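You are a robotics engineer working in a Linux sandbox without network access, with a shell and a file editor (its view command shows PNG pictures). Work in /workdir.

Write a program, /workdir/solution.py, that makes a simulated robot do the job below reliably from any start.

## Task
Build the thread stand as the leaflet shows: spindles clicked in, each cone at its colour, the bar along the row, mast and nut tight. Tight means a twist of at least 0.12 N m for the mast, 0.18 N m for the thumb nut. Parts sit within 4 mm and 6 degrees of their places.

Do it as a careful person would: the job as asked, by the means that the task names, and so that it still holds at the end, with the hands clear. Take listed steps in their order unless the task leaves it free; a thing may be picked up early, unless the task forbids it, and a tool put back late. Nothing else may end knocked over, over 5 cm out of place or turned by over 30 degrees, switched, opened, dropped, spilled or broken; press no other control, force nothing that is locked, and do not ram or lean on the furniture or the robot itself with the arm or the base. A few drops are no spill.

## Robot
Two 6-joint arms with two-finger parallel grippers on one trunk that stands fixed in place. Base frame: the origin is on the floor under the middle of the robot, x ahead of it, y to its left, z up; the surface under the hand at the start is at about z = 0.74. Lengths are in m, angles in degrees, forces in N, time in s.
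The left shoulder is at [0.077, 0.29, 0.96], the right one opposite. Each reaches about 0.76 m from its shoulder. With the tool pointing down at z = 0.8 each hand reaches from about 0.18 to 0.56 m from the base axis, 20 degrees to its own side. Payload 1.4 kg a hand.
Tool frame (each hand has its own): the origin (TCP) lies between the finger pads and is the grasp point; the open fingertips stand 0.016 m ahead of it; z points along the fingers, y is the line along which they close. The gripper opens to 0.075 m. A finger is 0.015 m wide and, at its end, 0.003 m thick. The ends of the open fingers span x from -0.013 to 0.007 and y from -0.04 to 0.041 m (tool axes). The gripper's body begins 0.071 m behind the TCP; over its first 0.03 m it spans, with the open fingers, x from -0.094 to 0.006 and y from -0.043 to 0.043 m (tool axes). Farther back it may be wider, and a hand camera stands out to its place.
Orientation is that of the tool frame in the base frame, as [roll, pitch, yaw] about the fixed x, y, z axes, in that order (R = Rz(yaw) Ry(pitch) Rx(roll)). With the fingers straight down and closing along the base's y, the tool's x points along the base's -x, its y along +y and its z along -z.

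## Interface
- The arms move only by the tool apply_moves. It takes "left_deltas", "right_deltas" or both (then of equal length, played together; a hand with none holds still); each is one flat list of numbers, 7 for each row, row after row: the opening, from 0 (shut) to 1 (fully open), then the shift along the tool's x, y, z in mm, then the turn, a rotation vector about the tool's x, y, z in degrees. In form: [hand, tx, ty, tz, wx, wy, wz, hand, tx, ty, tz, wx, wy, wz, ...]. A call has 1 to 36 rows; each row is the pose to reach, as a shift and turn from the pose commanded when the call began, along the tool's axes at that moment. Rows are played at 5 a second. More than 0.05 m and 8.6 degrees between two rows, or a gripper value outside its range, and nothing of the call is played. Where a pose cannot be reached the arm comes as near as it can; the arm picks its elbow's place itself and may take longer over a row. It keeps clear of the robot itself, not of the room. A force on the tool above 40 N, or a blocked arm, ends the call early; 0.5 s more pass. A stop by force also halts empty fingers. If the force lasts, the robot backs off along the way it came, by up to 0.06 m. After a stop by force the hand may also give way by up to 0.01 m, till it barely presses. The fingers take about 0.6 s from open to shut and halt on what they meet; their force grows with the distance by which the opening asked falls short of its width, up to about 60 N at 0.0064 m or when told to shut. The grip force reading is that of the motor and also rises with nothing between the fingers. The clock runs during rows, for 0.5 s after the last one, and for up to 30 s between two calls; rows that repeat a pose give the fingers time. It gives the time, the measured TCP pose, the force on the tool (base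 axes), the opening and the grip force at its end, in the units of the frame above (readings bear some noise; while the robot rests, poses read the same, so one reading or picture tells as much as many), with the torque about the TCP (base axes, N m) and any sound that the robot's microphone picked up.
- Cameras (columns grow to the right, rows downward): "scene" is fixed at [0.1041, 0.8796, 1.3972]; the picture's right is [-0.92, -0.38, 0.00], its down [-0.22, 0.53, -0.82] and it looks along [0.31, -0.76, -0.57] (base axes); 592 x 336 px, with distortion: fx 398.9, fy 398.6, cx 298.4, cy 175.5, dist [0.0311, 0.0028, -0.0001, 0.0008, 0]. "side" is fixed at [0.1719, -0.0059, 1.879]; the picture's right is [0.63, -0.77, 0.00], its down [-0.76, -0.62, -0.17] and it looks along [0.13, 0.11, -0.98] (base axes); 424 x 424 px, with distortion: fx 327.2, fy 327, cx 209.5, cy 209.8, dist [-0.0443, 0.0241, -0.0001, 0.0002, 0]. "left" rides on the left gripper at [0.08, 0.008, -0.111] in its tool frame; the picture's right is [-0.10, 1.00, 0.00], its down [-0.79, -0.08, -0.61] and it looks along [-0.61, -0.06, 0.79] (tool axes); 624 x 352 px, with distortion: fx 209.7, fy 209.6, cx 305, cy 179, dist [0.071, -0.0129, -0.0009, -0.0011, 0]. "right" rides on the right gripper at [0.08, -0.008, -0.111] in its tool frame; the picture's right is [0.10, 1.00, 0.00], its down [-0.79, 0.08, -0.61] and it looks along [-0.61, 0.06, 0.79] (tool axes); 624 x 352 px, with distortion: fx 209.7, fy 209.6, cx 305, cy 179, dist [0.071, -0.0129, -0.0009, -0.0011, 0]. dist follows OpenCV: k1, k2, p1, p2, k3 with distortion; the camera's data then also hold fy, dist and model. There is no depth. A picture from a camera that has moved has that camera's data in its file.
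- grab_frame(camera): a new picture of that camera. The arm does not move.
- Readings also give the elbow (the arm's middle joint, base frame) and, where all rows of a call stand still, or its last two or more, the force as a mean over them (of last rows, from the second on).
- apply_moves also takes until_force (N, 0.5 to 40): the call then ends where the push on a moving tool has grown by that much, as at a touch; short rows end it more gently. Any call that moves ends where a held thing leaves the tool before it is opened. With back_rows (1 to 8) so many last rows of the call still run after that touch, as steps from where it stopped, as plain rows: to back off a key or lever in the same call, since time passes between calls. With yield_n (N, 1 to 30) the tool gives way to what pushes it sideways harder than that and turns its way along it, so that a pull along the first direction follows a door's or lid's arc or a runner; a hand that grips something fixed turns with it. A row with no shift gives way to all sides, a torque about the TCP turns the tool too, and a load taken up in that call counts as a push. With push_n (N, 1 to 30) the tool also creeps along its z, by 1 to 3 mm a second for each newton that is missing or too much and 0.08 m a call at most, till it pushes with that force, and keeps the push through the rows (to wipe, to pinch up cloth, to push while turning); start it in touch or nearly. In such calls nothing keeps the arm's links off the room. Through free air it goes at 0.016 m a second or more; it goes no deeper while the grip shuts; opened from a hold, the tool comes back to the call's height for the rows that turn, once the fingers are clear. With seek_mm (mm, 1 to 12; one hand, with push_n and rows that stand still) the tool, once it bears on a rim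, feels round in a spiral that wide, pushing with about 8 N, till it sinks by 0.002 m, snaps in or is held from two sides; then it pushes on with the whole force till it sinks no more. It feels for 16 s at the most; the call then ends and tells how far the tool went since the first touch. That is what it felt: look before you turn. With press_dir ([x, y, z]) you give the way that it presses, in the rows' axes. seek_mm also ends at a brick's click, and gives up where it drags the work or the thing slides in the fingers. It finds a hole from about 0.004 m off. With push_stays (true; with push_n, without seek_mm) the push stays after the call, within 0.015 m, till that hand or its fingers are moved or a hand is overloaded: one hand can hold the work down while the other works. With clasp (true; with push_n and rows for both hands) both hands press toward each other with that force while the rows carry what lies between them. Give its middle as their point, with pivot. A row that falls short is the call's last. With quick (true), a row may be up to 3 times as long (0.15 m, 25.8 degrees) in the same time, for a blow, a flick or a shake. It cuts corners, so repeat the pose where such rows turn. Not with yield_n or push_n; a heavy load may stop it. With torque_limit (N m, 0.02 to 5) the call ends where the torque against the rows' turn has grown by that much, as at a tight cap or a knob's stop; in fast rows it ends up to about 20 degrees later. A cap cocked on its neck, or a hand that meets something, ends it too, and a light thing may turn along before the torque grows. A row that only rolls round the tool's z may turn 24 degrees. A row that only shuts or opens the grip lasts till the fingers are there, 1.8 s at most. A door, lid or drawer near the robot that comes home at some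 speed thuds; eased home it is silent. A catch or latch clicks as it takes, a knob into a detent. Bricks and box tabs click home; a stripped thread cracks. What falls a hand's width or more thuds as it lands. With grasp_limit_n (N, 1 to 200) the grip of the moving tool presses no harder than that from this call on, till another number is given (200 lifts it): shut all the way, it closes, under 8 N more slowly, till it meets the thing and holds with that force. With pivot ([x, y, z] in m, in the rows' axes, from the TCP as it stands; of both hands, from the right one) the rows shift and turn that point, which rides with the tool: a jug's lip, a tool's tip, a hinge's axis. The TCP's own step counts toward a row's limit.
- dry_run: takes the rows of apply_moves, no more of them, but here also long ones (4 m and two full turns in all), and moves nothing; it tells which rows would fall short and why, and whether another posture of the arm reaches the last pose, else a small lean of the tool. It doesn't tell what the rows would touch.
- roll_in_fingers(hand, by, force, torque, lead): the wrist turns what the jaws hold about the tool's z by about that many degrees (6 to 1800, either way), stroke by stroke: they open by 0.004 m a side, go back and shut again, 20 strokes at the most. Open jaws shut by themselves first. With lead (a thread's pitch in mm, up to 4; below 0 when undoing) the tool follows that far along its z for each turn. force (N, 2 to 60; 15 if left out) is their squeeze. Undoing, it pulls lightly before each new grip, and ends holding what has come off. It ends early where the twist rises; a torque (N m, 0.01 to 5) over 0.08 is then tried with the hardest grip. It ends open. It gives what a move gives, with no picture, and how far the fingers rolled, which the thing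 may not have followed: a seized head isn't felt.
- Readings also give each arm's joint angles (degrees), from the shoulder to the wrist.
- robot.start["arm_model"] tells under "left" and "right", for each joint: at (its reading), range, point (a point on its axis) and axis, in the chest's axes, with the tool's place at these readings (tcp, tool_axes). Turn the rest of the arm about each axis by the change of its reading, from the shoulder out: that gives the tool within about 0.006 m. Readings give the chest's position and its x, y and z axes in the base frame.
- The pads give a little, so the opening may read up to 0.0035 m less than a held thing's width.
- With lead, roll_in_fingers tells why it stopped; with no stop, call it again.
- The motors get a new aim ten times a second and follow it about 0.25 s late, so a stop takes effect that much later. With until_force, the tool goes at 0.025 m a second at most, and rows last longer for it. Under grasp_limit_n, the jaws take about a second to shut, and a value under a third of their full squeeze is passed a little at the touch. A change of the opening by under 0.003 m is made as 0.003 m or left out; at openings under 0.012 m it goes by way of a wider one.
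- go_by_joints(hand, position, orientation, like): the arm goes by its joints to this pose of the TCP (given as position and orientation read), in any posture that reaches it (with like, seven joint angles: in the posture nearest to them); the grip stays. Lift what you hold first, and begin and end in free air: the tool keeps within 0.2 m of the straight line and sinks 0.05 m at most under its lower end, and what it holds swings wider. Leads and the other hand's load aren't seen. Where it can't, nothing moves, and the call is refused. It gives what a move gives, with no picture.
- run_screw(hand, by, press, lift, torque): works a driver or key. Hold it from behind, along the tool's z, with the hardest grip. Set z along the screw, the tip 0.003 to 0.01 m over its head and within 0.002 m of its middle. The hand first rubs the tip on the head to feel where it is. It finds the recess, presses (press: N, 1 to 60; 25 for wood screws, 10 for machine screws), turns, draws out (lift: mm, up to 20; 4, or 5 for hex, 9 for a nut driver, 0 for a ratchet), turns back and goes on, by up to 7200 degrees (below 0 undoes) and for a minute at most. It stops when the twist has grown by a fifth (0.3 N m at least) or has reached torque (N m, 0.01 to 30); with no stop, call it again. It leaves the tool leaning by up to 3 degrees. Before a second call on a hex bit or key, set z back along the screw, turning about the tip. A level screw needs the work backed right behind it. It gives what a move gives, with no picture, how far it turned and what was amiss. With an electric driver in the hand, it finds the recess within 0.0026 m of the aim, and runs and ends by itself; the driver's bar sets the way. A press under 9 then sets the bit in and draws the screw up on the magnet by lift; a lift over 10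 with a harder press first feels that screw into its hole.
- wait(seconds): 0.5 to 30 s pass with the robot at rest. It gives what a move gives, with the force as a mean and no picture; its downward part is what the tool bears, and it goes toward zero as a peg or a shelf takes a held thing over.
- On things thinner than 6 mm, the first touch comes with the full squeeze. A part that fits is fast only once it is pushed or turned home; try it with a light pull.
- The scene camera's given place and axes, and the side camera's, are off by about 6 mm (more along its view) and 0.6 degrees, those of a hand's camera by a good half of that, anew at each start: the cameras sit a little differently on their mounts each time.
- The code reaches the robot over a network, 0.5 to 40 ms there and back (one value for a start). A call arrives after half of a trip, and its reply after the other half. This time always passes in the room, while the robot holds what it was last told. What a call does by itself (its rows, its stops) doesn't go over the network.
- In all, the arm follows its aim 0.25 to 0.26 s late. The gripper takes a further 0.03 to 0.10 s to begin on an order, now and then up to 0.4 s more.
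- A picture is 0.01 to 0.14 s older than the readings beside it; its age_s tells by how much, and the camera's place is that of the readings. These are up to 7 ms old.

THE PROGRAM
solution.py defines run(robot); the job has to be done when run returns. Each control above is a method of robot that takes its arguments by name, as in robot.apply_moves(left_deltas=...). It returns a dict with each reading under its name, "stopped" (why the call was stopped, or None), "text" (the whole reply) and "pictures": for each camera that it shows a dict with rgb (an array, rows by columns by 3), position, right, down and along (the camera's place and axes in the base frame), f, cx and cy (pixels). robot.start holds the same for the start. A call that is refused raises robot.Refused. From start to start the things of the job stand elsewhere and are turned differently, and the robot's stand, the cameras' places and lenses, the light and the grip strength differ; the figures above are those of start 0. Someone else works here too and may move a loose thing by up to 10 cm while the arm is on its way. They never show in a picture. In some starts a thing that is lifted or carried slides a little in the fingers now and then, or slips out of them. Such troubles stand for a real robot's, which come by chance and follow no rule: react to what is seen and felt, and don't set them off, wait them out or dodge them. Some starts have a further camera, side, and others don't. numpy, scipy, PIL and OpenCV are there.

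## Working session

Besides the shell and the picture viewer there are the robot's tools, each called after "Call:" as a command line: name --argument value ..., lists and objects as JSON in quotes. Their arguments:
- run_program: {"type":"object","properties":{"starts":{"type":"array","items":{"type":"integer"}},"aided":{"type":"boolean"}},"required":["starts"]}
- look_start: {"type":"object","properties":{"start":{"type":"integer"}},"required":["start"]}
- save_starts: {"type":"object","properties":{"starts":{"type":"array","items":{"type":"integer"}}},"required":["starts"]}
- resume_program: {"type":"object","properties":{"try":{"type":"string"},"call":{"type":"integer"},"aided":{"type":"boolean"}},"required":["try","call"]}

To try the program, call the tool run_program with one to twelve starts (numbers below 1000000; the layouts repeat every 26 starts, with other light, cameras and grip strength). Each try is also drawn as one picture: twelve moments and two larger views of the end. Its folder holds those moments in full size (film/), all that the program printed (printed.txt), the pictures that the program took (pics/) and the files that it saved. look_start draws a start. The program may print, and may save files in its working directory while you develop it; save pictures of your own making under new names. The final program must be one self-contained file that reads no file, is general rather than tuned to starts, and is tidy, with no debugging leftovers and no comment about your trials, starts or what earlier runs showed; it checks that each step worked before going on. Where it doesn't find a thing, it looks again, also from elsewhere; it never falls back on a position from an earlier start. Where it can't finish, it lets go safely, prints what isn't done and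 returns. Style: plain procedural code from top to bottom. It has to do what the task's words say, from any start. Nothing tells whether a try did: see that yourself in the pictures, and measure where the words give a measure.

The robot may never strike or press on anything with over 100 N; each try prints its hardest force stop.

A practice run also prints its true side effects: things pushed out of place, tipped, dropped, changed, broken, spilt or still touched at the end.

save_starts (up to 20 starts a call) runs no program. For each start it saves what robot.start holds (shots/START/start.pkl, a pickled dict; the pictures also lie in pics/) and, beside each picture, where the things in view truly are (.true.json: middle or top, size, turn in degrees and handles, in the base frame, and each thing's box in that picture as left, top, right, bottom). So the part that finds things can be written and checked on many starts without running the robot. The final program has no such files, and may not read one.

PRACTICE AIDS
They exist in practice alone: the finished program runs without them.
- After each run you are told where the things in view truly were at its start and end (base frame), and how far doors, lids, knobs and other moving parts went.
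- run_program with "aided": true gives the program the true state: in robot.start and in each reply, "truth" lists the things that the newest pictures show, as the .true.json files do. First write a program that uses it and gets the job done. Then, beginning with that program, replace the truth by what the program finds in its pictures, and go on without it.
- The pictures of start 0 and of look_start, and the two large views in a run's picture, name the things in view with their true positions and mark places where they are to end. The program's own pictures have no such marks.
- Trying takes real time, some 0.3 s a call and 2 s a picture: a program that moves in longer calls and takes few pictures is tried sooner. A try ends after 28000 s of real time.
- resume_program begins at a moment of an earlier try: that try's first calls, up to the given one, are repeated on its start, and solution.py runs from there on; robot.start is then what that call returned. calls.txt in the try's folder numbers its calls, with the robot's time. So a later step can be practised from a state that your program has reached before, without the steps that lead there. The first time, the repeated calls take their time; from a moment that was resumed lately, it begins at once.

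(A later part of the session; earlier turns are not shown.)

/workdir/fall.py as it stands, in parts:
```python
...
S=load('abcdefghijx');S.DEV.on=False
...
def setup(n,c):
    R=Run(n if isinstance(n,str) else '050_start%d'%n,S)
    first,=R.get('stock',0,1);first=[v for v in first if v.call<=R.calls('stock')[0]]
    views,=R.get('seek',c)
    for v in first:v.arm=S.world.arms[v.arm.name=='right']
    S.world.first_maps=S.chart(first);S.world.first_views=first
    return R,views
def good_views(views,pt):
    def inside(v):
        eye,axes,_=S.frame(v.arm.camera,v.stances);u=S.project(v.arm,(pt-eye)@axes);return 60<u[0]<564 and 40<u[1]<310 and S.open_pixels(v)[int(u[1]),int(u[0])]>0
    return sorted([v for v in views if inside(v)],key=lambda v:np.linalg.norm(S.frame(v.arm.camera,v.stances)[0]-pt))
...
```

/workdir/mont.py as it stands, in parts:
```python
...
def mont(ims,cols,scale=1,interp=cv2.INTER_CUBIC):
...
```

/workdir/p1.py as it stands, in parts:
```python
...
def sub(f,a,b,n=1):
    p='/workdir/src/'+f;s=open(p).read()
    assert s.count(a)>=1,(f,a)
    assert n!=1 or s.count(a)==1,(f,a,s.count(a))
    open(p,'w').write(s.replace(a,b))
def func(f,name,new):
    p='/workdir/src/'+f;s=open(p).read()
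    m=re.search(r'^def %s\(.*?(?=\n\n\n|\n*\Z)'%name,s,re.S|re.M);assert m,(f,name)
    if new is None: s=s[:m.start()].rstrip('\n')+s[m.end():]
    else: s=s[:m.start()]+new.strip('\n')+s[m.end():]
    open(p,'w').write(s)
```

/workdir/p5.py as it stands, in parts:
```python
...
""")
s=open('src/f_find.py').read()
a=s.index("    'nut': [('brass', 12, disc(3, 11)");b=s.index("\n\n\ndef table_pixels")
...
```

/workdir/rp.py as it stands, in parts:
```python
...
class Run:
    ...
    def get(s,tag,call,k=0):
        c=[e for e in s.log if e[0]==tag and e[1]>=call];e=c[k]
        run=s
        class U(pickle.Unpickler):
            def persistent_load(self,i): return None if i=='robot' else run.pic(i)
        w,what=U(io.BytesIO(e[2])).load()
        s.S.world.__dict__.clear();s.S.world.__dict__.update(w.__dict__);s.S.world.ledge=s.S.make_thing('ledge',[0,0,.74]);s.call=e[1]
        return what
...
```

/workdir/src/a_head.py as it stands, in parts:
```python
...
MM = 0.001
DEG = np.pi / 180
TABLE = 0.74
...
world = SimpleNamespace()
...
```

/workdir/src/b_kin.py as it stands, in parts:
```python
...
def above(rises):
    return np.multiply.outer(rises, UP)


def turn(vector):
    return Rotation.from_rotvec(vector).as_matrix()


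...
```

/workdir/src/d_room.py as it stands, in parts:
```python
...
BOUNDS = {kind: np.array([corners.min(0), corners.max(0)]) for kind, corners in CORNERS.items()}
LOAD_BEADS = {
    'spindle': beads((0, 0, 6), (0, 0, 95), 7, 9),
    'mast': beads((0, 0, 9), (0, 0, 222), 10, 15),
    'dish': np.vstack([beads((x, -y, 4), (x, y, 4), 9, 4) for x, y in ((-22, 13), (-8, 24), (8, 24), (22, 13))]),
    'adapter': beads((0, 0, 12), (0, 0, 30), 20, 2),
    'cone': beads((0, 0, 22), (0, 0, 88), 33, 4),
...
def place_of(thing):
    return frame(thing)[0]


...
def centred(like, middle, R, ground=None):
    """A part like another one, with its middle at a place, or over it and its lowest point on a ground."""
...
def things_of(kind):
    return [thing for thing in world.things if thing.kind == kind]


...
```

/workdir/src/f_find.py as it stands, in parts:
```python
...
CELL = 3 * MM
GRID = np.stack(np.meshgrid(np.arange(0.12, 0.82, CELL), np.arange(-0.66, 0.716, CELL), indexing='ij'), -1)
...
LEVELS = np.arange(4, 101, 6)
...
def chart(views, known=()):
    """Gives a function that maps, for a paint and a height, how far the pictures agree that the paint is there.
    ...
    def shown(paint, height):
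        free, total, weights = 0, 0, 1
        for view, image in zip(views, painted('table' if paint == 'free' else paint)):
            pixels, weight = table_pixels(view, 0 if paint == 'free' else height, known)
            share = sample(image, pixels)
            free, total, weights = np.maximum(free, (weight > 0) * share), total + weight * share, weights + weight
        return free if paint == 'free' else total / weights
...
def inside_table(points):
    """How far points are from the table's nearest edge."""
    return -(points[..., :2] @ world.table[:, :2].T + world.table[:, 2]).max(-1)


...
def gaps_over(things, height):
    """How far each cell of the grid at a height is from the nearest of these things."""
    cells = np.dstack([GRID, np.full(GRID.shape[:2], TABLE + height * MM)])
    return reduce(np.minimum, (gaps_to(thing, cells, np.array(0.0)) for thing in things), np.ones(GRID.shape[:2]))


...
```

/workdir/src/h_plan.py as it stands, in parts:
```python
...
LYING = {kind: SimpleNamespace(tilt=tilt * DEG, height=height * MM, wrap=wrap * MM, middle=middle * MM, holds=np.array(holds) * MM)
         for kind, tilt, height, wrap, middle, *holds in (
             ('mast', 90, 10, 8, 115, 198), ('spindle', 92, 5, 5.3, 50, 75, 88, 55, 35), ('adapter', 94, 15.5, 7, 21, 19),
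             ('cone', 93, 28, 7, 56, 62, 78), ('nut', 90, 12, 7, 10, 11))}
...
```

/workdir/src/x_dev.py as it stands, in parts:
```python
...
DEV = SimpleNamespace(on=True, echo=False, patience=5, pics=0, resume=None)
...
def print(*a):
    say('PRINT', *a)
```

```bash
cd /workdir; sed -n 1,300p src/i_steps.py
```

```text
# ---------------------------------------------------------------- taking and setting down

# Doubts about a pose, along and about the thing's own axes.
STANDING = np.array([8 * MM, 8 * MM, 3 * MM, 0.4 * DEG, 0.4 * DEG, 3 * DEG])
SEATED = np.array([0.4 * MM, 0.4 * MM, 0.7 * MM, 0.35 * DEG, 0.35 * DEG, 2 * DEG])
SETTLING = np.array([0.7 * MM, 0.7 * MM, 4 * MM, 1.5 * DEG, 1.5 * DEG, 4 * DEG])
HELD = np.array([2 * MM, 0.4 * MM, 1.3 * MM, 0.6 * DEG, 2 * DEG, 0.7 * DEG])


def doubt_of(thing):
    """The doubt about a thing's pose; it grows where the thing has been seen to have given way."""
    if thing.parent is None:
        return FALLEN if lies(thing) else STANDING
    if not hasattr(thing.parent, 'kind'):
        return np.hypot(HELD, thing.slack * [1, 0, 1, 0, 1, 0] / 1.5)
    return SEATED if thing.home or thing.kind in RODS else np.hypot(SETTLING, thing.slack * [0, 0, 1, 1, 1, 0] / 1.5)


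def measure(arm, views, things, reach=9):
    """Fits things to pictures, with the arm as it stood for the last one; returns the support for the last thing."""
    stance = views[-1].stances[arm.name]
    newest = [view for view in views if view.stances[arm.name] is stance]
    sightings = [(view, [thing for thing in things if thing is not arm.load or view.stances[arm.name] is stance])
                 for view in views]
    free = [(thing.slack, doubt_of(thing)) for thing in things] + [(thing.bias, 0.3) for thing in things]
    free += [(view.stances[view.arm.name].play, PLAY * (1 if view.arm is arm else 5)) for view in views
             if view.stances[view.arm.name] is not stance]
    found = fit(sightings, free, (reach, 4, 2.5, 1.5, 1.5))
    say('   borne', ' '.join('%s %s' % (t.kind, '/'.join('%.2f' % support(found, t, v) for v in newest)) for t in things))  # DEV
    first = things[0]
    if first.parent is None and (np.linalg.norm(first.slack[:3]) > 0.018 or things[1:] and best_support(found, first, newest) < 0.3):
        raise Setback(f'the {first.kind} is not where it was')
    return best_support(found, things[-1], newest)


def try_poses(part, views, entry, values):
    """Fits a part again with one entry of its slack started at each of these values, and keeps the likeliest pose."""
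    now, trials = part.slack.copy(), []
    for value in (now[entry], *values):
        part.slack[:], part.slack[entry] = now, value
        score = merit(fit([(view, [part]) for view in views], [(part.slack, doubt_of(part))], (3, 2, 1.5)))
        trials.append((score if trials else max(score, 0) + 1.5 * len(views), part.slack.copy()))
    part.slack[:] = max(trials, key=lambda trial: trial[0])[1]
    if np.abs(part.slack[entry] - now[entry]) > (3 * MM if entry < 3 else 3 * DEG): say('  POSE JUMPS', entry, now[:3] * 1000, now[3:] / DEG, part.slack[:3] * 1000, part.slack[3:] / DEG, np.array([t[0] for t in trials]))  # DEV


def follow_slide(part, views):
    try_poses(part, views, 2, np.arange(0, -29, -4) * MM)


def follow_swing(part, views):
    try_poses(part, views, 4, np.arange(-7, 8) * (2 if part.kind in RODS + ('bar',) else 7) * DEG)


def carriers_of(part):
    """What a part stands on, from the table up."""
    if part.parent is world.base:
        return [world.base] + [thing for thing in stack_at(part.place) if thing is not part]
    return [part.parent] if part.parent else []


def sight(arm, part, views, least, reach=9):
    """Adds a picture to the views and locates a part in them; after several setbacks less of it has to show."""
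    views.append(look(arm))
    if measure(arm, views[-3:], carriers_of(part) + [part], reach) < least / (1 + (world.setbacks > 2)):
        raise Setback(f'the {part.kind} is not where it was')


def row_heading(kind, row, yaw):
    """A heading, turned into line with a row where the part has to lie along it."""
    return yaw + (yaw_of(frame(row)[1]) - yaw + np.pi / 2) % np.pi - np.pi / 2 if kind == 'bar' or lies(row) else yaw


def go_to(arm, place, R, opening=None):
    q, ok = solve(arm, place, R)
    if not ok:
        raise Setback(f'the place is beyond the reach of the {arm.name} arm')
    park(other_arm(arm))
    travel(arm, q, opening)


def reach_for(part, grip, yaw, hover):
    """Brings the open fingers round a part, correcting by sight on the way down."""
    arm, views = grip.arm, []

    def goal(rise):
        return tool_for(grip.stand, upright_foot(part, grip), row_heading(part.kind, part, yaw), way_in(grip, rise))

    go_to(arm, *goal(hover), grip.opening)
    sight(arm, part, views, 0.35, 18)
    say('  at hover', (tool_pose(arm)[0] - goal(hover)[0]) * 1000)  # DEV
    slide(arm, *goal(0.03))
    sight(arm, part, views, 0.2)
    say('  at 30', (tool_pose(arm)[0] - goal(0.03)[0]) * 1000)  # DEV
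    for _ in range(3):
        settle_at(arm, *goal(0.0), step=4 * MM)
        sight(arm, part, views, 0)
        say('  at 0', (tool_pose(arm)[0] - goal(0.0)[0]) * 1000, root_of(part).slack[:3] * 1000)  # DEV
        if np.linalg.norm(tool_pose(arm)[0] - goal(0.0)[0]) < 1.8 * MM:
            break
    return views


def has_hold(arm, kind):
    return abs(arm.width + 0.7 * MM - PARTS[kind].width) < 4 * MM


def grasp(arm, kind):
    set_fingers(arm, 0, PARTS[kind].force)
    if not has_hold(arm, kind):
        set_fingers(arm, PARTS[kind].opening)
        raise Setback(f'the fingers did not close on the {kind}')


def attach(part, grip):
    """From now on the part rides with the tool, lined up between the pads."""
    (p, R, _), (p_tool, R_tool, _) = frame(part), frame(grip.arm)
    across = np.array([0.0, 1.0, 0.0])
    axis = unit(R_tool.T @ R[:, 2] * (1 - across))
    part.parent, part.R = grip.arm, np.array([np.cross(across, axis), across, axis]).T
    part.place = R_tool.T @ (p + R[:, 2] * grip.at - p_tool) * (1 - across) - axis * grip.at
    part.pivot, part.slack[:] = (grip.at + 5 * MM * (not grip.sense)) * UP, 0
    grip.arm.load = part


def take_hold(part, grip):
    """Closes the fingers on a part; returns the heading with which they hold it."""
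    arm, yaw, carriers = grip.arm, picking(part, grip)[1], carriers_of(part)
    say('TAKE', part.kind, part.colour, arm.name, 'sense %d at %.0f pitch %.0f lean %.0f draw %.0f yaw %.0f' % (grip.sense, grip.at * 1000, grip.pitch / DEG, grip.lean / DEG, grip.draw * 1000, yaw / DEG))  # DEV
    reach_for(part, grip, yaw, PARTS[part.kind].hover)
    grasp(arm, part.kind)
    attach(part, grip)
    if carriers:
        level(carriers[0])
    world.heard.clear()
    return yaw


def take(part, grip):
    """Lifts a part and measures how it sits in the fingers."""
    part.origin = None if part.parent else make_thing(part.kind, *frame(part)[:2])
    arm, yaw = grip.arm, take_hold(part, grip)
    p, R = tool_pose(arm)
    slide(arm, p + posed(yaw, 0) @ (way_in(grip, PARTS[part.kind].hover) - way_in(grip, 0.0)), R)
    views = [look(arm)]
    measure(arm, views, [part], 14)
    follow_slide(part, views)
    if grip.sense:
        follow_swing(part, views)
    measure(arm, views, [part], 4)
    if not has_hold(arm, part.kind):
        raise Setback(f'the {part.kind} did not come along')
    say('  held', arm.width, part.slack[:3] * 1000, part.slack[3:] / DEG)  # DEV


def let_go(part, place, R, parent=None):
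    """Opens the fingers, and notes where the part is expected to be."""
    arm = part.parent
    set_fingers(arm, min(WIDEST, PARTS[part.kind].width + 14 * MM))
    put(part, place, R, parent)
    part.pivot, part.entered, arm.load = np.zeros(3), False, None


def rise(arm, height):
    """Lifts the hand straight up, as far as it reaches."""
    (p, R), heights = tool_pose(arm), np.linspace(0, height, 9)
    reached = np.cumprod(solve(arm, p + above(heights[1:]), R, arm.q)[1]).sum()
    if reached:
        slide(arm, p + heights[reached] * UP, R)


def spots_for(part, wanted):
    """Where a held part may be left: on the wanted spot, standing elsewhere if it can stand, or on its side."""
    if wanted:
        yield wanted
    if part.kind != 'mast':
        yield from free_spots(part, False)
    if part.kind in LYING:
        yield from free_spots(part, True)


def set_down(part, wanted):
    """Sets the held part down on a spot, or on another one if the hand has no room there, feeling for the ground."""
    arm, data = part.parent, PARTS[part.kind]
    for spot in spots_for(part, wanted):
        foot, sense = place_of(spot), lies(spot) * (1 if hold_of(part)[1][0, 2] < 0 else -1)
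        yaws = headings(arm, part.kind, foot, spot, sense)
        cost, yaw = best(column_costs(arm, tip_over(hold_of(part), -sense, 0), foot, yaws,
                                      above([5 * MM, 0.025, 0.05, data.hover]), data.width + 16 * MM), yaws)
        if np.isfinite(cost):
            break
    else:
        part.tries, part.spot = 0, None
        raise Setback(f'there is no room to set the {part.kind} down')

    def goal(rise):
        return tool_for(tip_over(hold_of(part), -sense, 0), foot + rise * UP, yaw)

    say('SET DOWN', part.kind, foot * 1000, 'sense', sense, 'yaw %.0f' % (yaw / DEG))  # DEV
    go_to(arm, *goal(data.hover))
    views = [look(arm)]
    follow_slide(part, views)
    follow_swing(part, views)
    settle_at(arm, *goal(0.018))
    slide(arm, *goal(-6 * MM), step=2 * MM, free=False)
    say('  down', (place_of(part) - foot) * 1000, arm.wrench)  # DEV
    let_go(part, foot, spot.R if sense else posed(yaw, 0))
    rise(arm, data.hover)


# ---------------------------------------------------------------- putting parts on their seats

GAP = 5 * MM
# Offsets along and across the heading that are tried till a part goes in.
SEARCH = np.array([(-0.3, 0), (-1.6, 0), (-0.3, 0), (1, 0), (-0.9, 1.3), (-0.9, -1.3), (-2.9, 0), (0.5, 1.3), (0.5, -1.3),
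                   (2.3, 0)]) * MM
STEERING = [1, 3, 4]
TIGHT = {'mast': 0.12, 'nut': 0.18}


def on_axis(seat, height):
    """The point at a height over the table on the axis of a seat, or of the rod that stands in it."""
    if not stack_at(seat):
        return on_base(seat, height)
    rod = next(thing for thing in stack_at(seat) if thing.kind in RODS)
    p, R, _ = frame(rod)
    return p + R[:, 2] * (height - rod.place[2])


def post_watcher(part, seat):
    """Takes the other hand to where its camera sees the seat from the side; returns the arms that can look."""
    arm, rim = part.parent, on_axis(seat, PARTS[part.kind].rim)
    watcher = other_arm(arm)
    q, eyes = viewpoints(watcher, rim, [0.2, 0.25, 0.32, 0.4], [15, 28, 42], [-30, 0, 30], 0.03)
    sights = eyes - rim
    worth = np.linalg.norm(np.cross(unit(sights), unit(place_of(arm.camera) - rim)), axis=1) ** 2 / np.linalg.norm(sights, axis=1)
    worth *= np.abs(np.cross(unit(sights), frame(part)[1][:, 0])[:, 2]) + 0.5
    blockers = [blocker for blocker in screens(watcher, stances_now())
                if not any(blocker[0] is thing for thing in [part] + stack_at(seat))]
    points = rim + above([0.002, 0.012, 0.024])
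    clear = [k for k in np.argsort(-worth)[:80] if not hidden(points, eyes[k], blockers).any()]
    for k in clear[:3]:
        try:
            travel(watcher, q[k], WIDEST)
            say('  watcher', sights[k] * 1000, 'merit %.1f' % worth[k], len(q))  # DEV
            return [arm, watcher]
        except Setback as setback:
            print(f'a view is left out: {setback}')
    return [arm]


def observe(part, seat, lookers, earlier):
    """Measures the held part and its seat; returns where the rim is."""
    arm, things = part.parent, [world.base] + stack_at(seat) + [part]
    views = [look(looker) for looker in lookers]
    borne = measure(arm, earlier + views, things, 9 if earlier else 16)
    if not earlier:
        follow_slide(part, views)
    if not earlier or borne < 0.5:
        follow_swing(part, views)
        borne = measure(arm, earlier + views, things, 4)
    if not has_hold(arm, part.kind):
        raise Setback(f'the {part.kind} has left the fingers')
    if borne < 0.3:
        raise Miss(f'the {part.kind} is not made out in the fingers')
    earlier += views[:1] * (not earlier)
    return on_axis(seat, PARTS[part.kind].rim)


def steering(part, target):
    """Splits the way from the held part's foot to a target into turns of the shoulder and of two wrist joints.

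    Also gives the way that the shoulder takes it for each metre that it rises, and how far aside from that each
    turn of the wrist takes it.
    """
    arm, foot = part.parent, place_of(part)
    _, _, axes, points = chain(arm, arm.q + arm.zero)
    motions = jacobian(foot - arm.shift, axes, points)[:3, STEERING]
    turns, slope = np.linalg.solve(motions, target - foot), motions[:, 0] / motions[2, 0]
    aside = (motions[:, 1:] - np.outer(slope, motions[2, 1:])) * turns[1:]
    return SimpleNamespace(turns=turns, slope=slope, gap=-turns[0] * motions[2, 0], asides=np.linalg.norm(aside, axis=0),
                           miss=np.linalg.norm(aside.sum(1)))


def steer(part, target, tolerance):
    """Nudges the joints till, by their readings, the shoulder alone would lower the held part's foot to a target."""
    for count in range(12):
        course, change = steering(part, target), np.zeros(6)
        needed = [(1 - GAP / course.gap) * (not 2 * MM < course.gap < 9 * MM), *(course.asides > tolerance)]
        change[STEERING] = course.turns * needed
        if not change.any():
            break
        nudge(part.parent, change)
    say('  steered', count, course.asides * 1000, 'gap %.1f' % (course.gap * 1000), part.parent.knack[:, STEERING].ravel() / DEG)  # DEV


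def line_up(part, seat, yaw, offset, lookers, earlier):
    """Steers the part's foot to just over the rim, so that the shoulder alone can lower it in; returns its target."""
```

```bash
cd /workdir; sed -n 300,600p src/i_steps.py; cat m_fall.py; cat fall.py w17.py
```

```text
    """Steers the part's foot to just over the rim, so that the shoulder alone can lower it in; returns its target."""
    arm, tolerance = part.parent, (1.5 if part.kind == 'cone' else 0.5) * MM
    for count in range(7):
        target = observe(part, seat, lookers, earlier) + posed(yaw, 0)[:, :2] @ offset
        course, heading = steering(part, target), row_heading(part.kind, world.base, yaw)
        askew = turn_between(frame(part)[1], posed(heading, 0))[:3 if part.kind == 'bar' else 2]
        say('  way', (target - place_of(part)) * 1000, 'miss %.2f' % (course.miss * 1000), 'askew', askew / DEG, 'hold', part.slack[:3] * 1000, part.slack[3:] / DEG)  # DEV
        if course.gap > 0.015 or course.miss > 5 * MM or (np.linalg.norm(askew) > 1.6 * DEG and count < 3):
            slide(arm, *tool_for(hold_of(part), target + 9 * MM * course.slope, heading), step=4 * MM)
        elif course.miss > tolerance * (1 + 0.25 * count) or not MM < course.gap < 0.01:
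            steer(part, target, tolerance / 2)
        else:
            return target
    raise Miss(f'the {part.kind} cannot be lined up')


def dip(part, target, yaw):
    """Lowers the part past the rim by the shoulder alone, then straight down, with a light push where it sticks."""
    arm, course, change = part.parent, steering(part, target), np.zeros(6)
    change[1] = course.turns[0] * (1 + 2.5 * MM / course.gap)
    goal = tool_pose(arm)[0][2] - course.gap - PARTS[part.kind].dip
    glide(arm, arm.q + np.linspace(0, 1, 6)[1:, None] * change, free=False)
    for pushes_left in (2, 1, 0):
        p, R = tool_pose(arm)
        say('    dip', (place_of(part) - target) * 1000, arm.wrench[:3])  # DEV
        slide(arm, p + (goal - p[2]) * UP, R, step=1.5 * MM, free=False)
        if not pushes_left or tool_pose(arm)[0][2] - goal < 1.5 * MM:
            break
        say('    stuck', (place_of(part) - target) * 1000, arm.wrench[:3])  # DEV
        play(arm, [at_ease(arm, arm.q) + yield_under(arm, arm.q, posed(yaw, 0) @ [-2, 0, -6])] * 4)


def insert(part, seat):
    """Brings the held part to its seat and gets it started there."""
    arm, data, earlier = part.parent, PARTS[part.kind], []
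    level(world.base)
    cost, yaw = placing(arm, part.kind, hold_of(part), seat)
    say('ASSEMBLE', part.kind, seat[0], 'yaw %.0f cost %.1f' % (yaw / DEG, cost))  # DEV
    if np.isinf(cost):
        part.tries = np.inf
        raise Miss(f'the {part.kind} cannot be brought to its seat in this hold')
    go_to(arm, *tool_for(hold_of(part), on_axis(seat, data.rim + data.approach), yaw))
    lookers = post_watcher(part, seat)
    for _ in SEARCH:
        offset, part.dips = SEARCH[part.dips % len(SEARCH)], part.dips + 1
        target, leaning = line_up(part, seat, yaw, offset, lookers, earlier), part.slack[4]
        dip(part, target, yaw)
        way = observe(part, seat, lookers, earlier) - place_of(part)
        say('  DIPPED', part.kind, offset * 1000, way * 1000, arm.wrench[:3])  # DEV
        if way[2] > data.proof and np.hypot(*way[:2]) < (8 if part.kind == 'cone' else 3.5) * MM:
            part.entered, part.yaw = True, row_heading(part.kind, world.base, yaw)
            return
        rise(arm, max(way[2], 0) + 9 * MM)
        if abs(part.slack[4] - leaning) > 8 * DEG and part.kind not in RODS:
            part.tries = np.inf
            raise Miss(f'the {part.kind} has turned in the fingers')
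    raise Miss(f'the {part.kind} does not go in')


def height_of(part):
    return place_of(part)[2] - place_of(world.base)[2]


def lower(part, seat, height):
    """Lowers the part along its seat's axis in short stages, till it is at a height or is held up."""
    arm, now = part.parent, height_of(part)
    for stage in np.linspace(now, height, int(abs(now - height) / 0.025) + 2)[1:]:
        slide(arm, *tool_for(hold_of(part), on_axis(seat, stage), part.yaw), step=3 * MM, free=False)
        say('  lowered to %.1f' % (stage * 1000), (place_of(part) - on_axis(seat, stage)) * 1000, arm.wrench[:3])  # DEV
        if height_of(part) - stage > 5 * MM:
            break


def lowest_release(part, seat):
    """How far down the hand has room to take a part that slides along a spindle."""
    arm, data = part.parent, PARTS[part.kind]
    heights = np.linspace(data.release, data.seat, 8)
    q, ok = solve(arm, *tool_for(hold_of(part), on_axis(seat, 0) + above(heights), part.yaw))
    ok &= clearance(arm, q, data.width + 16 * MM) > 3 * MM
    return heights[max(np.cumprod(ok).sum() - 1, 0)]


def press_in(arm):
    """Pushes a spindle down harder and harder till it clicks, or till the robot stops the push."""
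    q = arm.q
    for force in (14, 21, 27, 32, 37, 42):
        if world.heard:
            break
        try:
            play(arm, [at_ease(arm, q) + yield_under(arm, q, -force * UP)] * 4)
        except Setback:
            break
        say('  press', force, arm.wrench, world.heard)  # DEV
    glide(arm, np.linspace(arm.q, q, 4)[1:], free=False)
    return bool(world.heard)


def withstands_pull(arm):
    """Pulls lightly at the held part and feels whether it stays where it is."""
    q, (p, R) = arm.q, tool_pose(arm)
    slide(arm, p + 10 * MM * UP, R, step=2 * MM, free=False)
    firm = tool_pose(arm)[0][2] - p[2] < 5 * MM
    say('  pull', (tool_pose(arm)[0] - p) * 1000, arm.wrench[:3])  # DEV
    if firm:
        glide(arm, np.linspace(arm.q, q, 4)[1:], free=False)
    return firm


def swing(arm, hold, foot, last, **how):
    """Takes the hand round a part's axis to another heading."""
    first = last + (yaw_of(tool_pose(arm)[1] @ hold[1]) - last + np.pi) % (2 * np.pi) - np.pi
    follow(arm, *tool_for(hold, foot, np.linspace(first, last, int(abs(last - first) / (6 * DEG)) + 2)[1:]), **how)


def start_thread(part, seat):
    """Turns the held part clockwise under a light push, as far as the hand has room."""
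    arm, hold, foot = part.parent, hold_of(part), on_axis(seat, height_of(part))
    yaws = part.yaw - np.arange(12) * 10 * DEG
    costs = column_costs(arm, hold, foot, yaws, above([0, 0.025]), PARTS[part.kind].opening)
    part.yaw = yaws[np.cumprod(np.isfinite(costs[1:])).sum()]
    swing(arm, hold, foot, part.yaw, force=-3 * UP, free=False)
    play(arm, [at_ease(arm, arm.q)])
    say('  first stroke %.0f' % ((yaws[0] - part.yaw) / DEG), (place_of(part) - foot) * 1000, arm.wrench)  # DEV


def fasten(part, seat):
    """Takes an entered part as far as it goes in this grip; returns whether it may be let go."""
    arm, data = part.parent, PARTS[part.kind]
    park(other_arm(arm))
    if part.kind in THREADED:
        start_thread(part, seat)
        return withstands_pull(arm)
    if part.kind == 'spindle':
        lower(part, seat, data.seat + 1.5 * MM)
        return press_in(arm) or withstands_pull(arm)
    release = lowest_release(part, seat)
    lower(part, seat, release - 1.5 * MM)
    return height_of(part) < max(release + 5 * MM, data.rim - 0.03)


def withdraw(part, seat):
    """Leaves the part on its seat and lifts the hand clear."""
    arm, data = part.parent, PARTS[part.kind]
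    clear = data.rim + data.approach - height_of(part)
    height = (data.seat + height_of(part)) / 2 if part.kind in THREADED else data.seat
    let_go(part, on_base(seat, height), frame(world.base)[1], world.base)
    part.fast = part.kind not in THREADED
    rise(arm, clear)


def find_on_seat(part, views):
    """Locates a part on the axis of its seat, also where it has stuck higher up; returns whether it is seen there."""
    arm, data, things = views[-1].arm, PARTS[part.kind], carriers_of(part) + [part]
    part.place[2], part.slack[:] = data.seat, 0
    borne = measure(arm, views, things, 12)
    if not borne > 0.4:
        part.slack[:] = 0
        try_poses(part, views, 2, np.arange(0, data.rim - data.seat, 6 * MM))
        borne = measure(arm, views, things, 4)
    level(world.base)
    say('  SEATED', part.kind, part.slack[:3] * 1000, part.slack[3:] / DEG, 'borne %.2f' % borne, [t.slack[5] / DEG for t in things if t.kind == 'bar'])  # DEV
    return borne > 0.4


def check_seated(arm, part):
    """Looks how a part sits on its seat, if need be from elsewhere; a part that isn't there counts as lost."""
    pose = None
    for looker in (None, arm, other_arm(arm)):
        views = look_closely(looker, on_base(part.seat, PARTS[part.kind].seat), 2) if looker else [look(arm)]
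        if views and find_on_seat(part, views):
            pose = part.slack.copy()
            if np.hypot(*pose[:2]) < 3 * MM and abs(pose[2]) < 4 * MM and np.abs(pose[3:]).max() < 5 * DEG:
                part.home, part.slack[:] = part.fast, 0
                return
    if pose is None:
        forget(part)
    else:
        part.slack[:] = pose


def confirm(arm, part):
    check_seated(arm, part)
    if not part.home:
        raise Setback(f'the {part.kind} does not sit on its seat')


def assemble(part, seat):
    """Brings the held part to its seat and leaves it there."""
    arm = part.parent
    if not part.entered:
        insert(part, seat)
    if not fasten(part, seat):
        part.entered = False
        rise(arm, PARTS[part.kind].rim + 0.02 - height_of(part))
        raise Miss(f'the {part.kind} has not taken hold')
    withdraw(part, seat)
    if part.fast:
        confirm(arm, part)


def seat_again(part):
    """Takes hold of a part that is on its seat but not home, and takes it the rest of the way."""
    costs = picking_costs(part)
    if np.isinf(costs.min()):
        raise Setback(f'there is no room to take the {part.kind} again')
    part.yaw, part.entered = take_hold(part, grips(part)[costs.argmin()]), True
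    assemble(part, part.seat)


def plan_strokes(part):
    """The grip, and the first and last heading, of the longest easy strokes round a threaded part."""
    options = []
    for grip in grips(part):
        yaws = bearing(grip.arm, place_of(part)) + TURNS
        costs = column_costs(grip.arm, grip.hold, on_base(MIDDLE, PARTS[part.kind].seat), yaws,
                             above([0.001, 0.02, 0.045]), grip.opening, [part])
        options += [(costs[first - span:first + 1].max() + grip.cost / 2 - 0.3 * span, grip, yaws[first], yaws[first - span])
                    for span in range(4, 15) for first in range(span, len(yaws))]
    cost, *plan = min(options, key=lambda option: option[0])
    if np.isinf(cost):
        raise Setback(f'there is no room to turn the {part.kind}')
    return plan


def stroke(part, grip, last):
    """Grips a threaded part and turns it to a heading; returns the twist with which it then resists, nan if the grip slips."""
    arm = grip.arm
    grasp(arm, part.kind)
    try:
        swing(arm, grip.hold, upright_foot(part, grip), last, free=False)
    except Setback as setback:
        if 'left the tool' not in str(setback):
            raise
    twist = arm.wrench[5] if has_hold(arm, part.kind) else np.nan
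    say('  stroke', arm.wrench, arm.width, 'z %.1f' % (part.slack[2] * 1000), world.heard)  # DEV
    set_fingers(arm, PARTS[part.kind].width + 16 * MM)
    return twist


def tighten(part):
    """Screws a part down stroke by stroke, with short ones at the end, till it has resisted twice, or once beyond doubt."""
    level(world.base)
    grip, first, last = plan_strokes(part)
    arm = grip.arm
    say('TIGHTEN', part.kind, arm.name, 'pitch %.0f from %.0f to %.0f' % (grip.pitch / DEG, first / DEG, last / DEG))  # DEV
    views, resisted, twist = reach_for(part, grip, first, 0.04), 0, 0
    for _ in range(int(10 * 2 * np.pi / (first - last))):
        twist = stroke(part, grip, last if twist < 0.13 else first - 20 * DEG)
        resisted += int(twist > TIGHT[part.kind] + 0.06) + int(twist > TIGHT[part.kind] + 0.17)
        if resisted >= 2:
            part.fast = True
            rise(arm, 0.035)
            return confirm(arm, part)
        swing(arm, grip.hold, upright_foot(part, grip), first)
        sight(arm, part, views, 0.2)
        settle_at(arm, *tool_for(grip.hold, upright_foot(part, grip), first), tolerance=1.8 * MM)
    raise Setback(f'the {part.kind} does not get tight')

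START = int(os.getcwd().rpartition('start')[2])
RNG = np.random.default_rng(START + 1000 * SALT)
SEAT = int(RNG.integers(4))
DROP = {k: RNG.uniform() < 0.2 for k in KINDS}
DEV.patience = 3
_move_through, _open_seats, _slide, _run = move_through, open_seats, slide, run
ARMED = []


def open_seats(kind):
    return [s for s in _open_seats(kind) if s[0] in (0, SEATS[SEAT, 0])]


def undone():
    return [kind for kind in ORDER if open_seats(kind) or not all(t.home for t in things_of(kind) if is_placed(t))]


class Wrapped:
    def __init__(s, r): s.r = r
    def __getattr__(s, n): return getattr(s.r, n)
    def apply_moves(s, **k):
        if not ARMED: return s.r.apply_moves(**k)
        arm = ARMED.pop(); key = arm.name + '_deltas'
        rows = np.array(k[key]).reshape(-1, 7); n = len(rows)
        at = int(RNG.integers(min(4, n - 1), max(n - 5, 5)))
        rows[at:, 0] = min(1, (arm.width + 0.009) / 0.075)
        rows = rows[:at + 3]; rows = np.vstack([rows, rows[-1], rows[-1]])
        reply = s.r.apply_moves(**{key: rows.ravel().tolist()})
        note(reply)
        say('DROP', arm.load.kind, 'row', at, n, place_of(arm.load) * 1000)
        arm.aim = arm.q.copy(); resync(arm)
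        load, arm.load = arm.load, None
        arm.opening = min(0.075, arm.width + 0.003)
        try: rise(arm, 0.03)
        finally: arm.load = load
        arm.width = 0.0; arm.opening = 0
        load.seat = load.seat
        note_loss(load)
        raise Setback('dev drop')


def move_through(arm, postures):
    part = arm.load
    if part and part.kind in DROP and part.tries == 1 and not part.spot:
        DROP.pop(part.kind); ARMED.append(arm)
    return _move_through(arm, postures)


def slide(arm, *a, **k):
    part = arm.load
    if part and DROP.get(part.kind) and part.tries == 0 and not part.spot:
        DROP.pop(part.kind); ARMED.append(arm)
    return _slide(arm, *a, **k)


def main(robot):
    global ORDER, set_up
    robot = Wrapped(robot)
    _run(robot)
    if undone():
        failed = undone()[0]; say('FAILED', failed)
        tall = ('mast', 'bar', 'nut')
        ORDER = [k for k in ORDER if (k in tall) != (failed in tall)]
        set_up = lambda r: None; world.setbacks = 0
        if undone():
            recover(Setback('go on')); _run(robot)
            if undone(): say('FAILED', undone()[0])
from rp import *
import time
S=load('abcdefghijx');S.DEV.on=False
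CASES=[(0,110,'mast'),(1,100,'mast'),(2,100,'mast'),(3,100,'mast'),(5,100,'mast'),(6,100,'mast'),(7,100,'mast'),(8,100,'mast'),(9,100,'mast'),(10,100,'mast'),(12,100,'mast'),
(0,280,'spindle'),(2,300,'spindle'),(3,290,'spindle'),(4,310,'spindle'),(5,380,'spindle'),(6,290,'spindle'),(7,270,'spindle'),(8,310,'spindle'),(10,300,'spindle'),(12,360,'spindle'),('049_start0',100,'spindle'),('049_start3',110,'spindle'),('049_start4',100,'spindle'),
(2,540,'dish'),(3,420,'dish'),(6,510,'dish'),(2,660,'adapter'),(3,540,'adapter'),(6,640,'adapter'),(9,530,'adapter'),('049_start6',190,'adapter'),('049_start8',200,'adapter'),('049_start10',200,'cone'),
(4,1090,'nut'),(5,850,'nut'),(9,790,'nut'),('049_start12',300,'nut'),(12,810,'bar')]
def setup(n,c):
    R=Run(n if isinstance(n,str) else '050_start%d'%n,S)
    first,=R.get('stock',0,1);first=[v for v in first if v.call<=R.calls('stock')[0]]
    views,=R.get('seek',c)
    for v in first:v.arm=S.world.arms[v.arm.name=='right']
    S.world.first_maps=S.chart(first);S.world.first_views=first
    return R,views
def good_views(views,pt):
    def inside(v):
        eye,axes,_=S.frame(v.arm.camera,v.stances);u=S.project(v.arm,(pt-eye)@axes);return 60<u[0]<564 and 40<u[1]<310 and S.open_pixels(v)[int(u[1]),int(u[0])]>0
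    return sorted([v for v in views if inside(v)],key=lambda v:np.linalg.norm(S.frame(v.arm.camera,v.stances)[0]-pt))
def picture(views,p,text,k=0):
    pt=S.middle_of(p);vs=good_views(views,pt)
    if not vs:return np.zeros((280,360,3),np.uint8)
    v=vs[min(k,len(vs)-1)]
    found=S.fit([(v,[p])],[(p.slack,1e-7)],(2,))
    return around(S,v,found,pt,(90,70),2,text)
from fall import *
ims=[]
for n,c,kind in eval('CASES[%s]'%sys.argv[1]):
    R,views=setup(n,c);t=time.time()
    S.world.things=[x for x in S.world.things if not(x.kind==kind and x.parent is None and (x.borne<.6 or kind in('nut','bar')) and kind!='cone')]
    like=S.make_thing(kind,[0,0,0],colour=([c for c in S.COLOURS if all(x.colour!=c for x in S.world.things)]+[None])[0] if kind=='cone' else None)
    maps=S.chart(views,[x for x in S.world.things if x.kind in S.PARTS])
    g=[x for paint in S.SIGNS[kind] for x in S.spot_fallen(maps,like,like.colour if paint=='colour' else paint,3)]
    print(n,R.call,kind,' '.join('%.2f(%d,%d,%d;%d)'%(x.score,*(S.middle_of(x)*1000-[0,0,740]),np.arccos(x.R[2,2])/S.DEG) for x in g),'%.0fs'%(time.time()-t),flush=True)
    ims.append(picture(views,g[0],'%s %s'%(n,kind)))
cv2.imwrite('v/%s.png'%sys.argv[2],mont(ims,5))
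```

```bash
cd /workdir; cat rp.py; cat p1.py; cat build.py; grep -h "DROP" runs/050_*/log.txt | head -70 | awk '{printf "%s %s %s %s %s %s; ", $1,$4,$8,$9,$10,$11} END {print ""}'
```

```text
"replay of snapshots"
import sys,pickle,io,glob,os,numpy as np,cv2
from off import *
def many(p):
    out=[];f=open(p,'rb')
    while True:
        try:out.append(pickle.load(f))
        except EOFError:return out
class Run:
    def __init__(s,name,S=None):
        s.dir='/workdir/runs/'+name;s.S=S or load('abcdefghijx');s.S.DEV.on=False
        s.log=many(s.dir+'/log.pkl')
        if isinstance(s.log[0],list):s.log=s.log[0]
        s.files=sorted((f for f in glob.glob(s.dir+'/pics/*.png') if not os.path.basename(f).startswith('000')),key=lambda f:int(os.path.basename(f).split('_')[0]))
        s.cache={}
        s.start=None
    def pic(s,i):
        if i not in s.cache:s.cache[i]=cv2.imread(s.files[i])[...,::-1].copy()
        return s.cache[i]
    def get(s,tag,call,k=0):
        c=[e for e in s.log if e[0]==tag and e[1]>=call];e=c[k]
        run=s
        class U(pickle.Unpickler):
            def persistent_load(self,i): return None if i=='robot' else run.pic(i)
        w,what=U(io.BytesIO(e[2])).load()
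        s.S.world.__dict__.clear();s.S.world.__dict__.update(w.__dict__);s.S.world.ledge=s.S.make_thing('ledge',[0,0,.74]);s.call=e[1]
        return what
    def calls(s,tag,a=0,b=1e9): return [e[1] for e in s.log if e[0]==tag and a<=e[1]<=b]
def around(S,view,found,point,half=(60,60),s=4,text=''):
    eye,axes,_=S.frame(view.arm.camera,view.stances);u=S.project(view.arm,(point-eye)@axes)
    H,W=view.rgb.shape[:2];x,y=W-1-u[0],H-1-u[1]
    x=int(np.clip(x-half[0],0,W-2*half[0]));y=int(np.clip(y-half[1],0,H-2*half[1]))
    return overlay(S,view,found,s,(x,y,2*half[0],2*half[1]),text)
def show(ims,cols): cv2.imwrite('/workdir/v/a.png',mont(ims,cols))
import re
def sub(f,a,b,n=1):
    p='/workdir/src/'+f;s=open(p).read()
    assert s.count(a)>=1,(f,a)
    assert n!=1 or s.count(a)==1,(f,a,s.count(a))
    open(p,'w').write(s.replace(a,b))
def func(f,name,new):
    p='/workdir/src/'+f;s=open(p).read()
    m=re.search(r'^def %s\(.*?(?=\n\n\n|\n*\Z)'%name,s,re.S|re.M);assert m,(f,name)
    if new is None: s=s[:m.start()].rstrip('\n')+s[m.end():]
    else: s=s[:m.start()]+new.strip('\n')+s[m.end():]
    open(p,'w').write(s)
import sys,glob,os,re
mode=sys.argv[1]
files=sorted(glob.glob('/workdir/src/*.py'))
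if mode=='final':
    src=''.join(open(f).read() for f in files if 'x_dev' not in f)
    src=''.join(l for l in src.splitlines(True) if not l.rstrip().endswith('# DEV'))
else:
    src=''.join(open(f).read() for f in files)
    if len(sys.argv)>2: src+=open(sys.argv[2]).read()
    else: src+='\nmain = run\n'
    src+='''

def run(robot):
    try: main(robot)
    except BaseException: say(traceback.format_exc()); raise
    finally: flush()
'''
compile(src,'solution.py','exec')
open('/workdir/solution.py','w').write(src);print(len(src.splitlines()),'lines')
78 mast [410.62 -48.12 833.12] ; 254 spindle [500.4 107.22 835.47] ; 72 mast [ 541.39 -283.47 786.8; 335 spindle [ 545.97 -237.77 804.35]; 436 dish [ 469.54 -292.51 910.05]; 547 adapter [536.75 -32.32 777.46] ; 651 cone [391.52 379.21 910.87] ; 74 mast [ 649.46 -418.73 864.32]; 276 spindle [428.64 -77.09 812.44] ; 74 mast [ 256.05 -284.7 806.38]; 340 spindle [ 393.24 -125.33 828.41]; 786 bar [430.61 183.59 928.78] ; 76 mast [ 485.48 -116.53 873.17]; 271 spindle [417.72 13. 810.45] ; 513 dish [417.21 1.19 893.85] ; 633 adapter [420.53 7.3 896.09] ; 783 cone [584.45 181.15 871.3 ]; 81 mast [367.1 -99.14 820.64] ; 260 spindle [325.07 37.06 820.91] ; 382 dish [344.46 68.59 887.97] ; 510 adapter [434.56 110.21 887.15] ; 71 mast [ 582.22 -212.89 779.79]; 287 spindle [ 564.06 -169.08 792.64]; 518 dish [ 570.72 -201.3 912.33]; 622 adapter [491.69 24.23 912.85] ; 750 cone [582.86 362.21 932.75] ; 850 bar [266.52 89.44 812.24] ; 1066 nut [ 511.05 14.2 1048.11]; 74 mast [ 658.11 -373.59 912.64]; 353 spindle [366.08 -40.33 879.59] ; 533 bar [280.4 27.53 824.61] ; 821 nut [ 608.11 -271.59 975.44]; 78 mast [ 328.62 -168.97 858.8; 255 spindle [407.49 -24.89 813.07] ; 486 dish [409.19 -35.74 911.67] ; 604 adapter [401.28 -22.07 892.11]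 ; 243 spindle [523.26 94.54 828.74] ; 77 mast [ 267.47 -279.43 801.99]; 285 spindle [364.91 16.3 807.26] ; 74 mast [ 544.11 -209.81 895.44]; 306 spindle [ 560.48 -156.48 794.5; 399 dish [ 480.42 -362.84 842.1; 507 adapter [ 479.29 0.3 1065.26]; 665 bar [317.05 58.81 942.96] ; 764 nut [ 571.01 -235.3 1054.89]; 
```

```bash
cd /workdir; export OMP_NUM_THREADS=1 OPENBLAS_NUM_THREADS=1; cat > /tmp/e.py <<'EOF'
from p1 import *
func('f_find.py','news','''
def news(maps, first_maps, paint, size):
    """For each cell at each level, how much more of a paint there is than at first, in patches of about a size."""
    more = np.array([maps(paint, level) - 0.8 * cv2.dilate(first_maps(paint, level), np.ones((3, 3))) for level in LEVELS])
    more = more.clip(0) * (inside_table(GRID) > 0.01) * (gaps_over(things_of('leaflet'), 2) > -0.01)
    near, wide = (gaussian_filter(more, (0, spread / CELL, spread / CELL)) for spread in (size / 4, size * 1.5))
    return np.moveaxis(near - 0.7 * wide, 0, 2)
''')
func('f_find.py','spot_fallen','''
def spot_fallen(maps, first_maps, like, paint, count):
    """The poses in which a part covers the most of what is new, found by drawing and varying poses at random."""
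    beads, draw, found, tries = LOAD_BEADS[like.kind], world.random, [], 20000
    volume, own = news(maps, first_maps, paint, beads[0, 3]), beads[:, :3] - BOUNDS[like.kind].mean(0)
    origin, cell = np.r_[GRID[0, 0], TABLE + LEVELS[0] * MM], np.array([CELL, CELL, (LEVELS[1] - LEVELS[0]) * MM])
    for _ in range(count):
        odds = (volume.clip(1e-3).astype(float) ** 4 * (LEVELS < 66)).ravel()
        middles = origin + cell * np.column_stack(np.unravel_index(draw.choice(odds.size, tries, p=odds / odds.sum()), volume.shape))
        tilts = draw.choice([0, 90, 90] if like.kind in LYING else [0], tries) + draw.normal(0, 12, tries) * draw.random(tries)
        yaws = draw.uniform(0, 2 * np.pi, (2, tries))
        axes = turn(above(yaws[0])) @ turn(np.outer(tilts * DEG, [0, 1, 0])) @ turn(above(yaws[1]))
        for spread in (1, 0.7, 0.5, 0.3, 0.2, 0):
            points = middles[:, None] + own @ np.swapaxes(axes, 1, 2)
            values = map_coordinates(volume, ((points - origin) / cell).T, order=1, mode='nearest')
            lowest = points[..., 2].min(1) - TABLE
            scores = values.mean(0) - 0.5 * values.std(0) - 30 * (3 * MM - lowest).clip(0) - 8 * (lowest - beads[0, 3] - 0.02).clip(0)
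            best = np.argsort(-scores)[:150].repeat(20)
            middles = middles[best] + spread * draw.normal(0, 3 * MM, (len(best), 3))
            middles += spread * axes[best, :, np.ptp(own, axis=0).argmax()] * draw.normal(0, 0.15 * np.ptp(own), (len(best), 1))
            axes = turn(spread * draw.normal(0, 4 * DEG, (len(best), 3))) @ axes[best]
        found.append(centred(like, middles[0], axes[0]))
        found[-1].score = scores.max()  # DEV
        volume[np.linalg.norm(GRID[:, :, None] - points[best[0], :, :2], axis=3).min(2) < 0.012 + beads[0, 3]] = 0
    return found
''')
sub('f_find.py',"free, total, weights = 0, 0, 1\n","free, total, weights = 0, 0, 12 if known else 1\n")
EOF
PYTHONPATH=. python3 /tmp/e.py
python3 - <<'EOF'
s=open('/workdir/fall.py').read()
s=s.replace("S.world.first_maps=S.chart(first);S.world.first_views=first","S.world.first_views=first")
s+='''
TRUE={(0,'mast'):(455,48),(1,'mast'):(650,-193),(5,'mast'):(461,-305),(6,'mast'):(478,-87),(7,'mast'):(612,-130),(8,'mast'):(530,-195),(9,'mast'):(428,-280),(10,'mast'):(530,-340),(12,'mast'):(378,-175),
(0,'spindle'):(515,110),(2,'spindle'):(492,-46),(5,'spindle'):(344,-163),(7,'spindle'):(576,125),(8,'spindle'):(355,3),(10,'spindle'):(473,-39),(12,'spindle'):(437,-78),('049_start0','spindle'):(478,0),('049_start3','spindle'):(437,246),('049_start4','spindle'):(464,292)}
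'''
open('/workdir/fall.py','w').write(s)
s=open('/workdir/w17.py').read()
s=s.replace("S.spot_fallen(maps,like","S.spot_fallen(maps,S.chart(S.world.first_views),like").replace("print(n,R.call,kind,","print(n,R.call,kind,TRUE.get((n,kind),''),")
open('/workdir/w17.py','w').write(s)
EOF
(python3 w17.py :12 a > /tmp/a.txt 2>&1 &  python3 w17.py 12:24 b > /tmp/b.txt 2>&1; wait); cat /tmp/a.txt /tmp/b.txt
```

```text
0 114 mast (455, 48) 0.37(450,51,5;89) 0.18(417,52,82;119) 0.12(385,-519,69;67) 4s
1 100 mast (650, -193) 0.08(655,-552,57;66) 0.09(347,-584,80;118) 0.08(309,36,74;65) 3s
2 110 mast  0.17(566,-496,64;112) 0.15(429,-496,63;113) 0.15(681,-498,61;72) 4s
3 117 mast  0.14(367,-563,67;111) 0.07(662,574,47;111) 0.04(500,-103,43;68) 4s
5 110 mast (461, -305) 0.27(465,-307,5;91) 0.20(415,-572,67;69) 0.13(381,603,62;111) 4s
6 109 mast (478, -87) 0.27(472,-90,3;89) 0.16(321,-572,83;59) 0.12(511,-554,62;108) 3s
7 111 mast (612, -130) 0.13(325,-512,69;111) 0.06(440,657,59;58) 0.06(733,559,61;69) 4s
8 108 mast (530, -195) 0.13(280,-593,64;109) 0.06(377,-212,51;63) 0.08(375,-592,66;110) 3s
9 105 mast (428, -280) 0.28(425,-279,4;89) 0.11(529,-511,67;69) 0.10(418,-256,25;84) 4s
10 105 mast (530, -340) 0.17(475,-256,56;119) 0.08(484,-323,15;83) 0.10(448,-610,65;109) 3s
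12 112 mast (378, -175) 0.16(368,-176,19;97) 0.12(488,571,81;119) 0.09(215,-610,81;118) 4s
0 290 spindle (515, 110) 0.32(451,29,3;90) 0.30(420,95,63;19) 0.22(424,147,42;27) 4s
2 319 spindle (492, -46) 0.31(491,-49,3;90) 0.16(604,-13,24;60) 0.14(375,519,65;26) 3s
3 296 spindle  0.28(451,4,3;89) 0.20(562,-96,20;110) 0.18(183,617,69;9) 4s
4 320 spindle  0.21(614,-145,27;57) 0.15(421,71,65;27) 0.13(354,-517,66;19) 3s
5 393 spindle (344, -163) 0.43(342,-162,3;89) 0.15(308,-168,67;21) 0.14(756,626,16;90) 4s
6 310 spindle  0.28(438,-140,10;90) 0.29(503,-29,3;90) 0.20(432,-105,63;15) 4s
7 274 spindle (576, 125) 0.13(374,-516,68;16) 0.12(410,-516,68;11) 0.12(436,-515,69;11) 3s
8 334 spindle (355, 3) 0.23(360,-6,15;74) 0.22(416,-192,30;52) 0.19(362,-190,53;42) 3s
10 307 spindle (473, -39) 0.26(493,-321,3;89) 0.20(460,-39,16;90) 0.18(257,-616,68;19) 3s
12 374 spindle (437, -78) 0.35(435,-79,3;90) 0.13(184,-583,26;61) 0.16(399,-97,50;54) 4s
049_start0 112 spindle (478, 0) 0.21(477,-1,45;13) 0.19(219,-514,69;13) 0.15(271,-514,69;15) 4s
049_start3 122 spindle (437, 246) 0.48(436,244,62;3) 0.20(425,215,36;39) 0.20(775,9,50;43) 4s
049_start4 115 spindle (464, 292) 0.41(460,292,3;90) 0.24(447,268,27;90) 0.14(298,644,64;145) 3s
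```

```bash
cd /workdir; export OMP_NUM_THREADS=1 OPENBLAS_NUM_THREADS=1; cat > w18.py <<'EOF'
from fall import *
ims=[]
for n,c,kind,at in [(1,100,'mast',(650,-193)),(2,100,'mast',(600,-300)),(3,100,'mast',(400,-250)),(7,100,'mast',(612,-130)),(8,100,'mast',(530,-195)),(7,270,'spindle',(576,125))]:
    R,views=setup(n,c)
    maps=S.chart(views,[x for x in S.world.things if x.kind in S.PARTS])
    vol=S.news(maps,S.chart(S.world.first_views),'thin',.01)
    m=vol[...,:6].max(2)
    im=(np.clip(m*3,0,1)*255).astype(np.uint8)[::-1,::-1]
    im=cv2.cvtColor(cv2.resize(im,(612,312)),cv2.COLOR_GRAY2BGR)
    v=good_views(views,np.r_[at,745]/1000)[0]
    ims+=[im,cv2.resize(v.rgb[::-1,::-1,::-1],(612,312))]
    print(n,[(t.kind,(S.place_of(t)[:2]*1000).astype(int).tolist()) for t in S.world.things if t.kind in('leaflet','rack','mast','spindle') and t.parent is None],S.inside_table(np.array(at)/1000))
cv2.imwrite('v/a.png',mont(ims,2))
EOF
python3 w18.py
```

```text
1 [('leaflet', [678, -56]), ('rack', [545, -193])] 0.1690000000000006
2 [('leaflet', [675, 114]), ('rack', [541, -55])] 0.21900000000000064
3 [('leaflet', [624, 72]), ('rack', [486, -82])] 0.25410786674237096
7 [('leaflet', [666, -20]), ('rack', [545, -74])] 0.20700000000000063
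8 [('leaflet', [633, -2]), ('rack', [490, -182])] 0.2890000000000006
7 [('leaflet', [666, -20]), ('rack', [544, -74])] 0.24300000000000066
```

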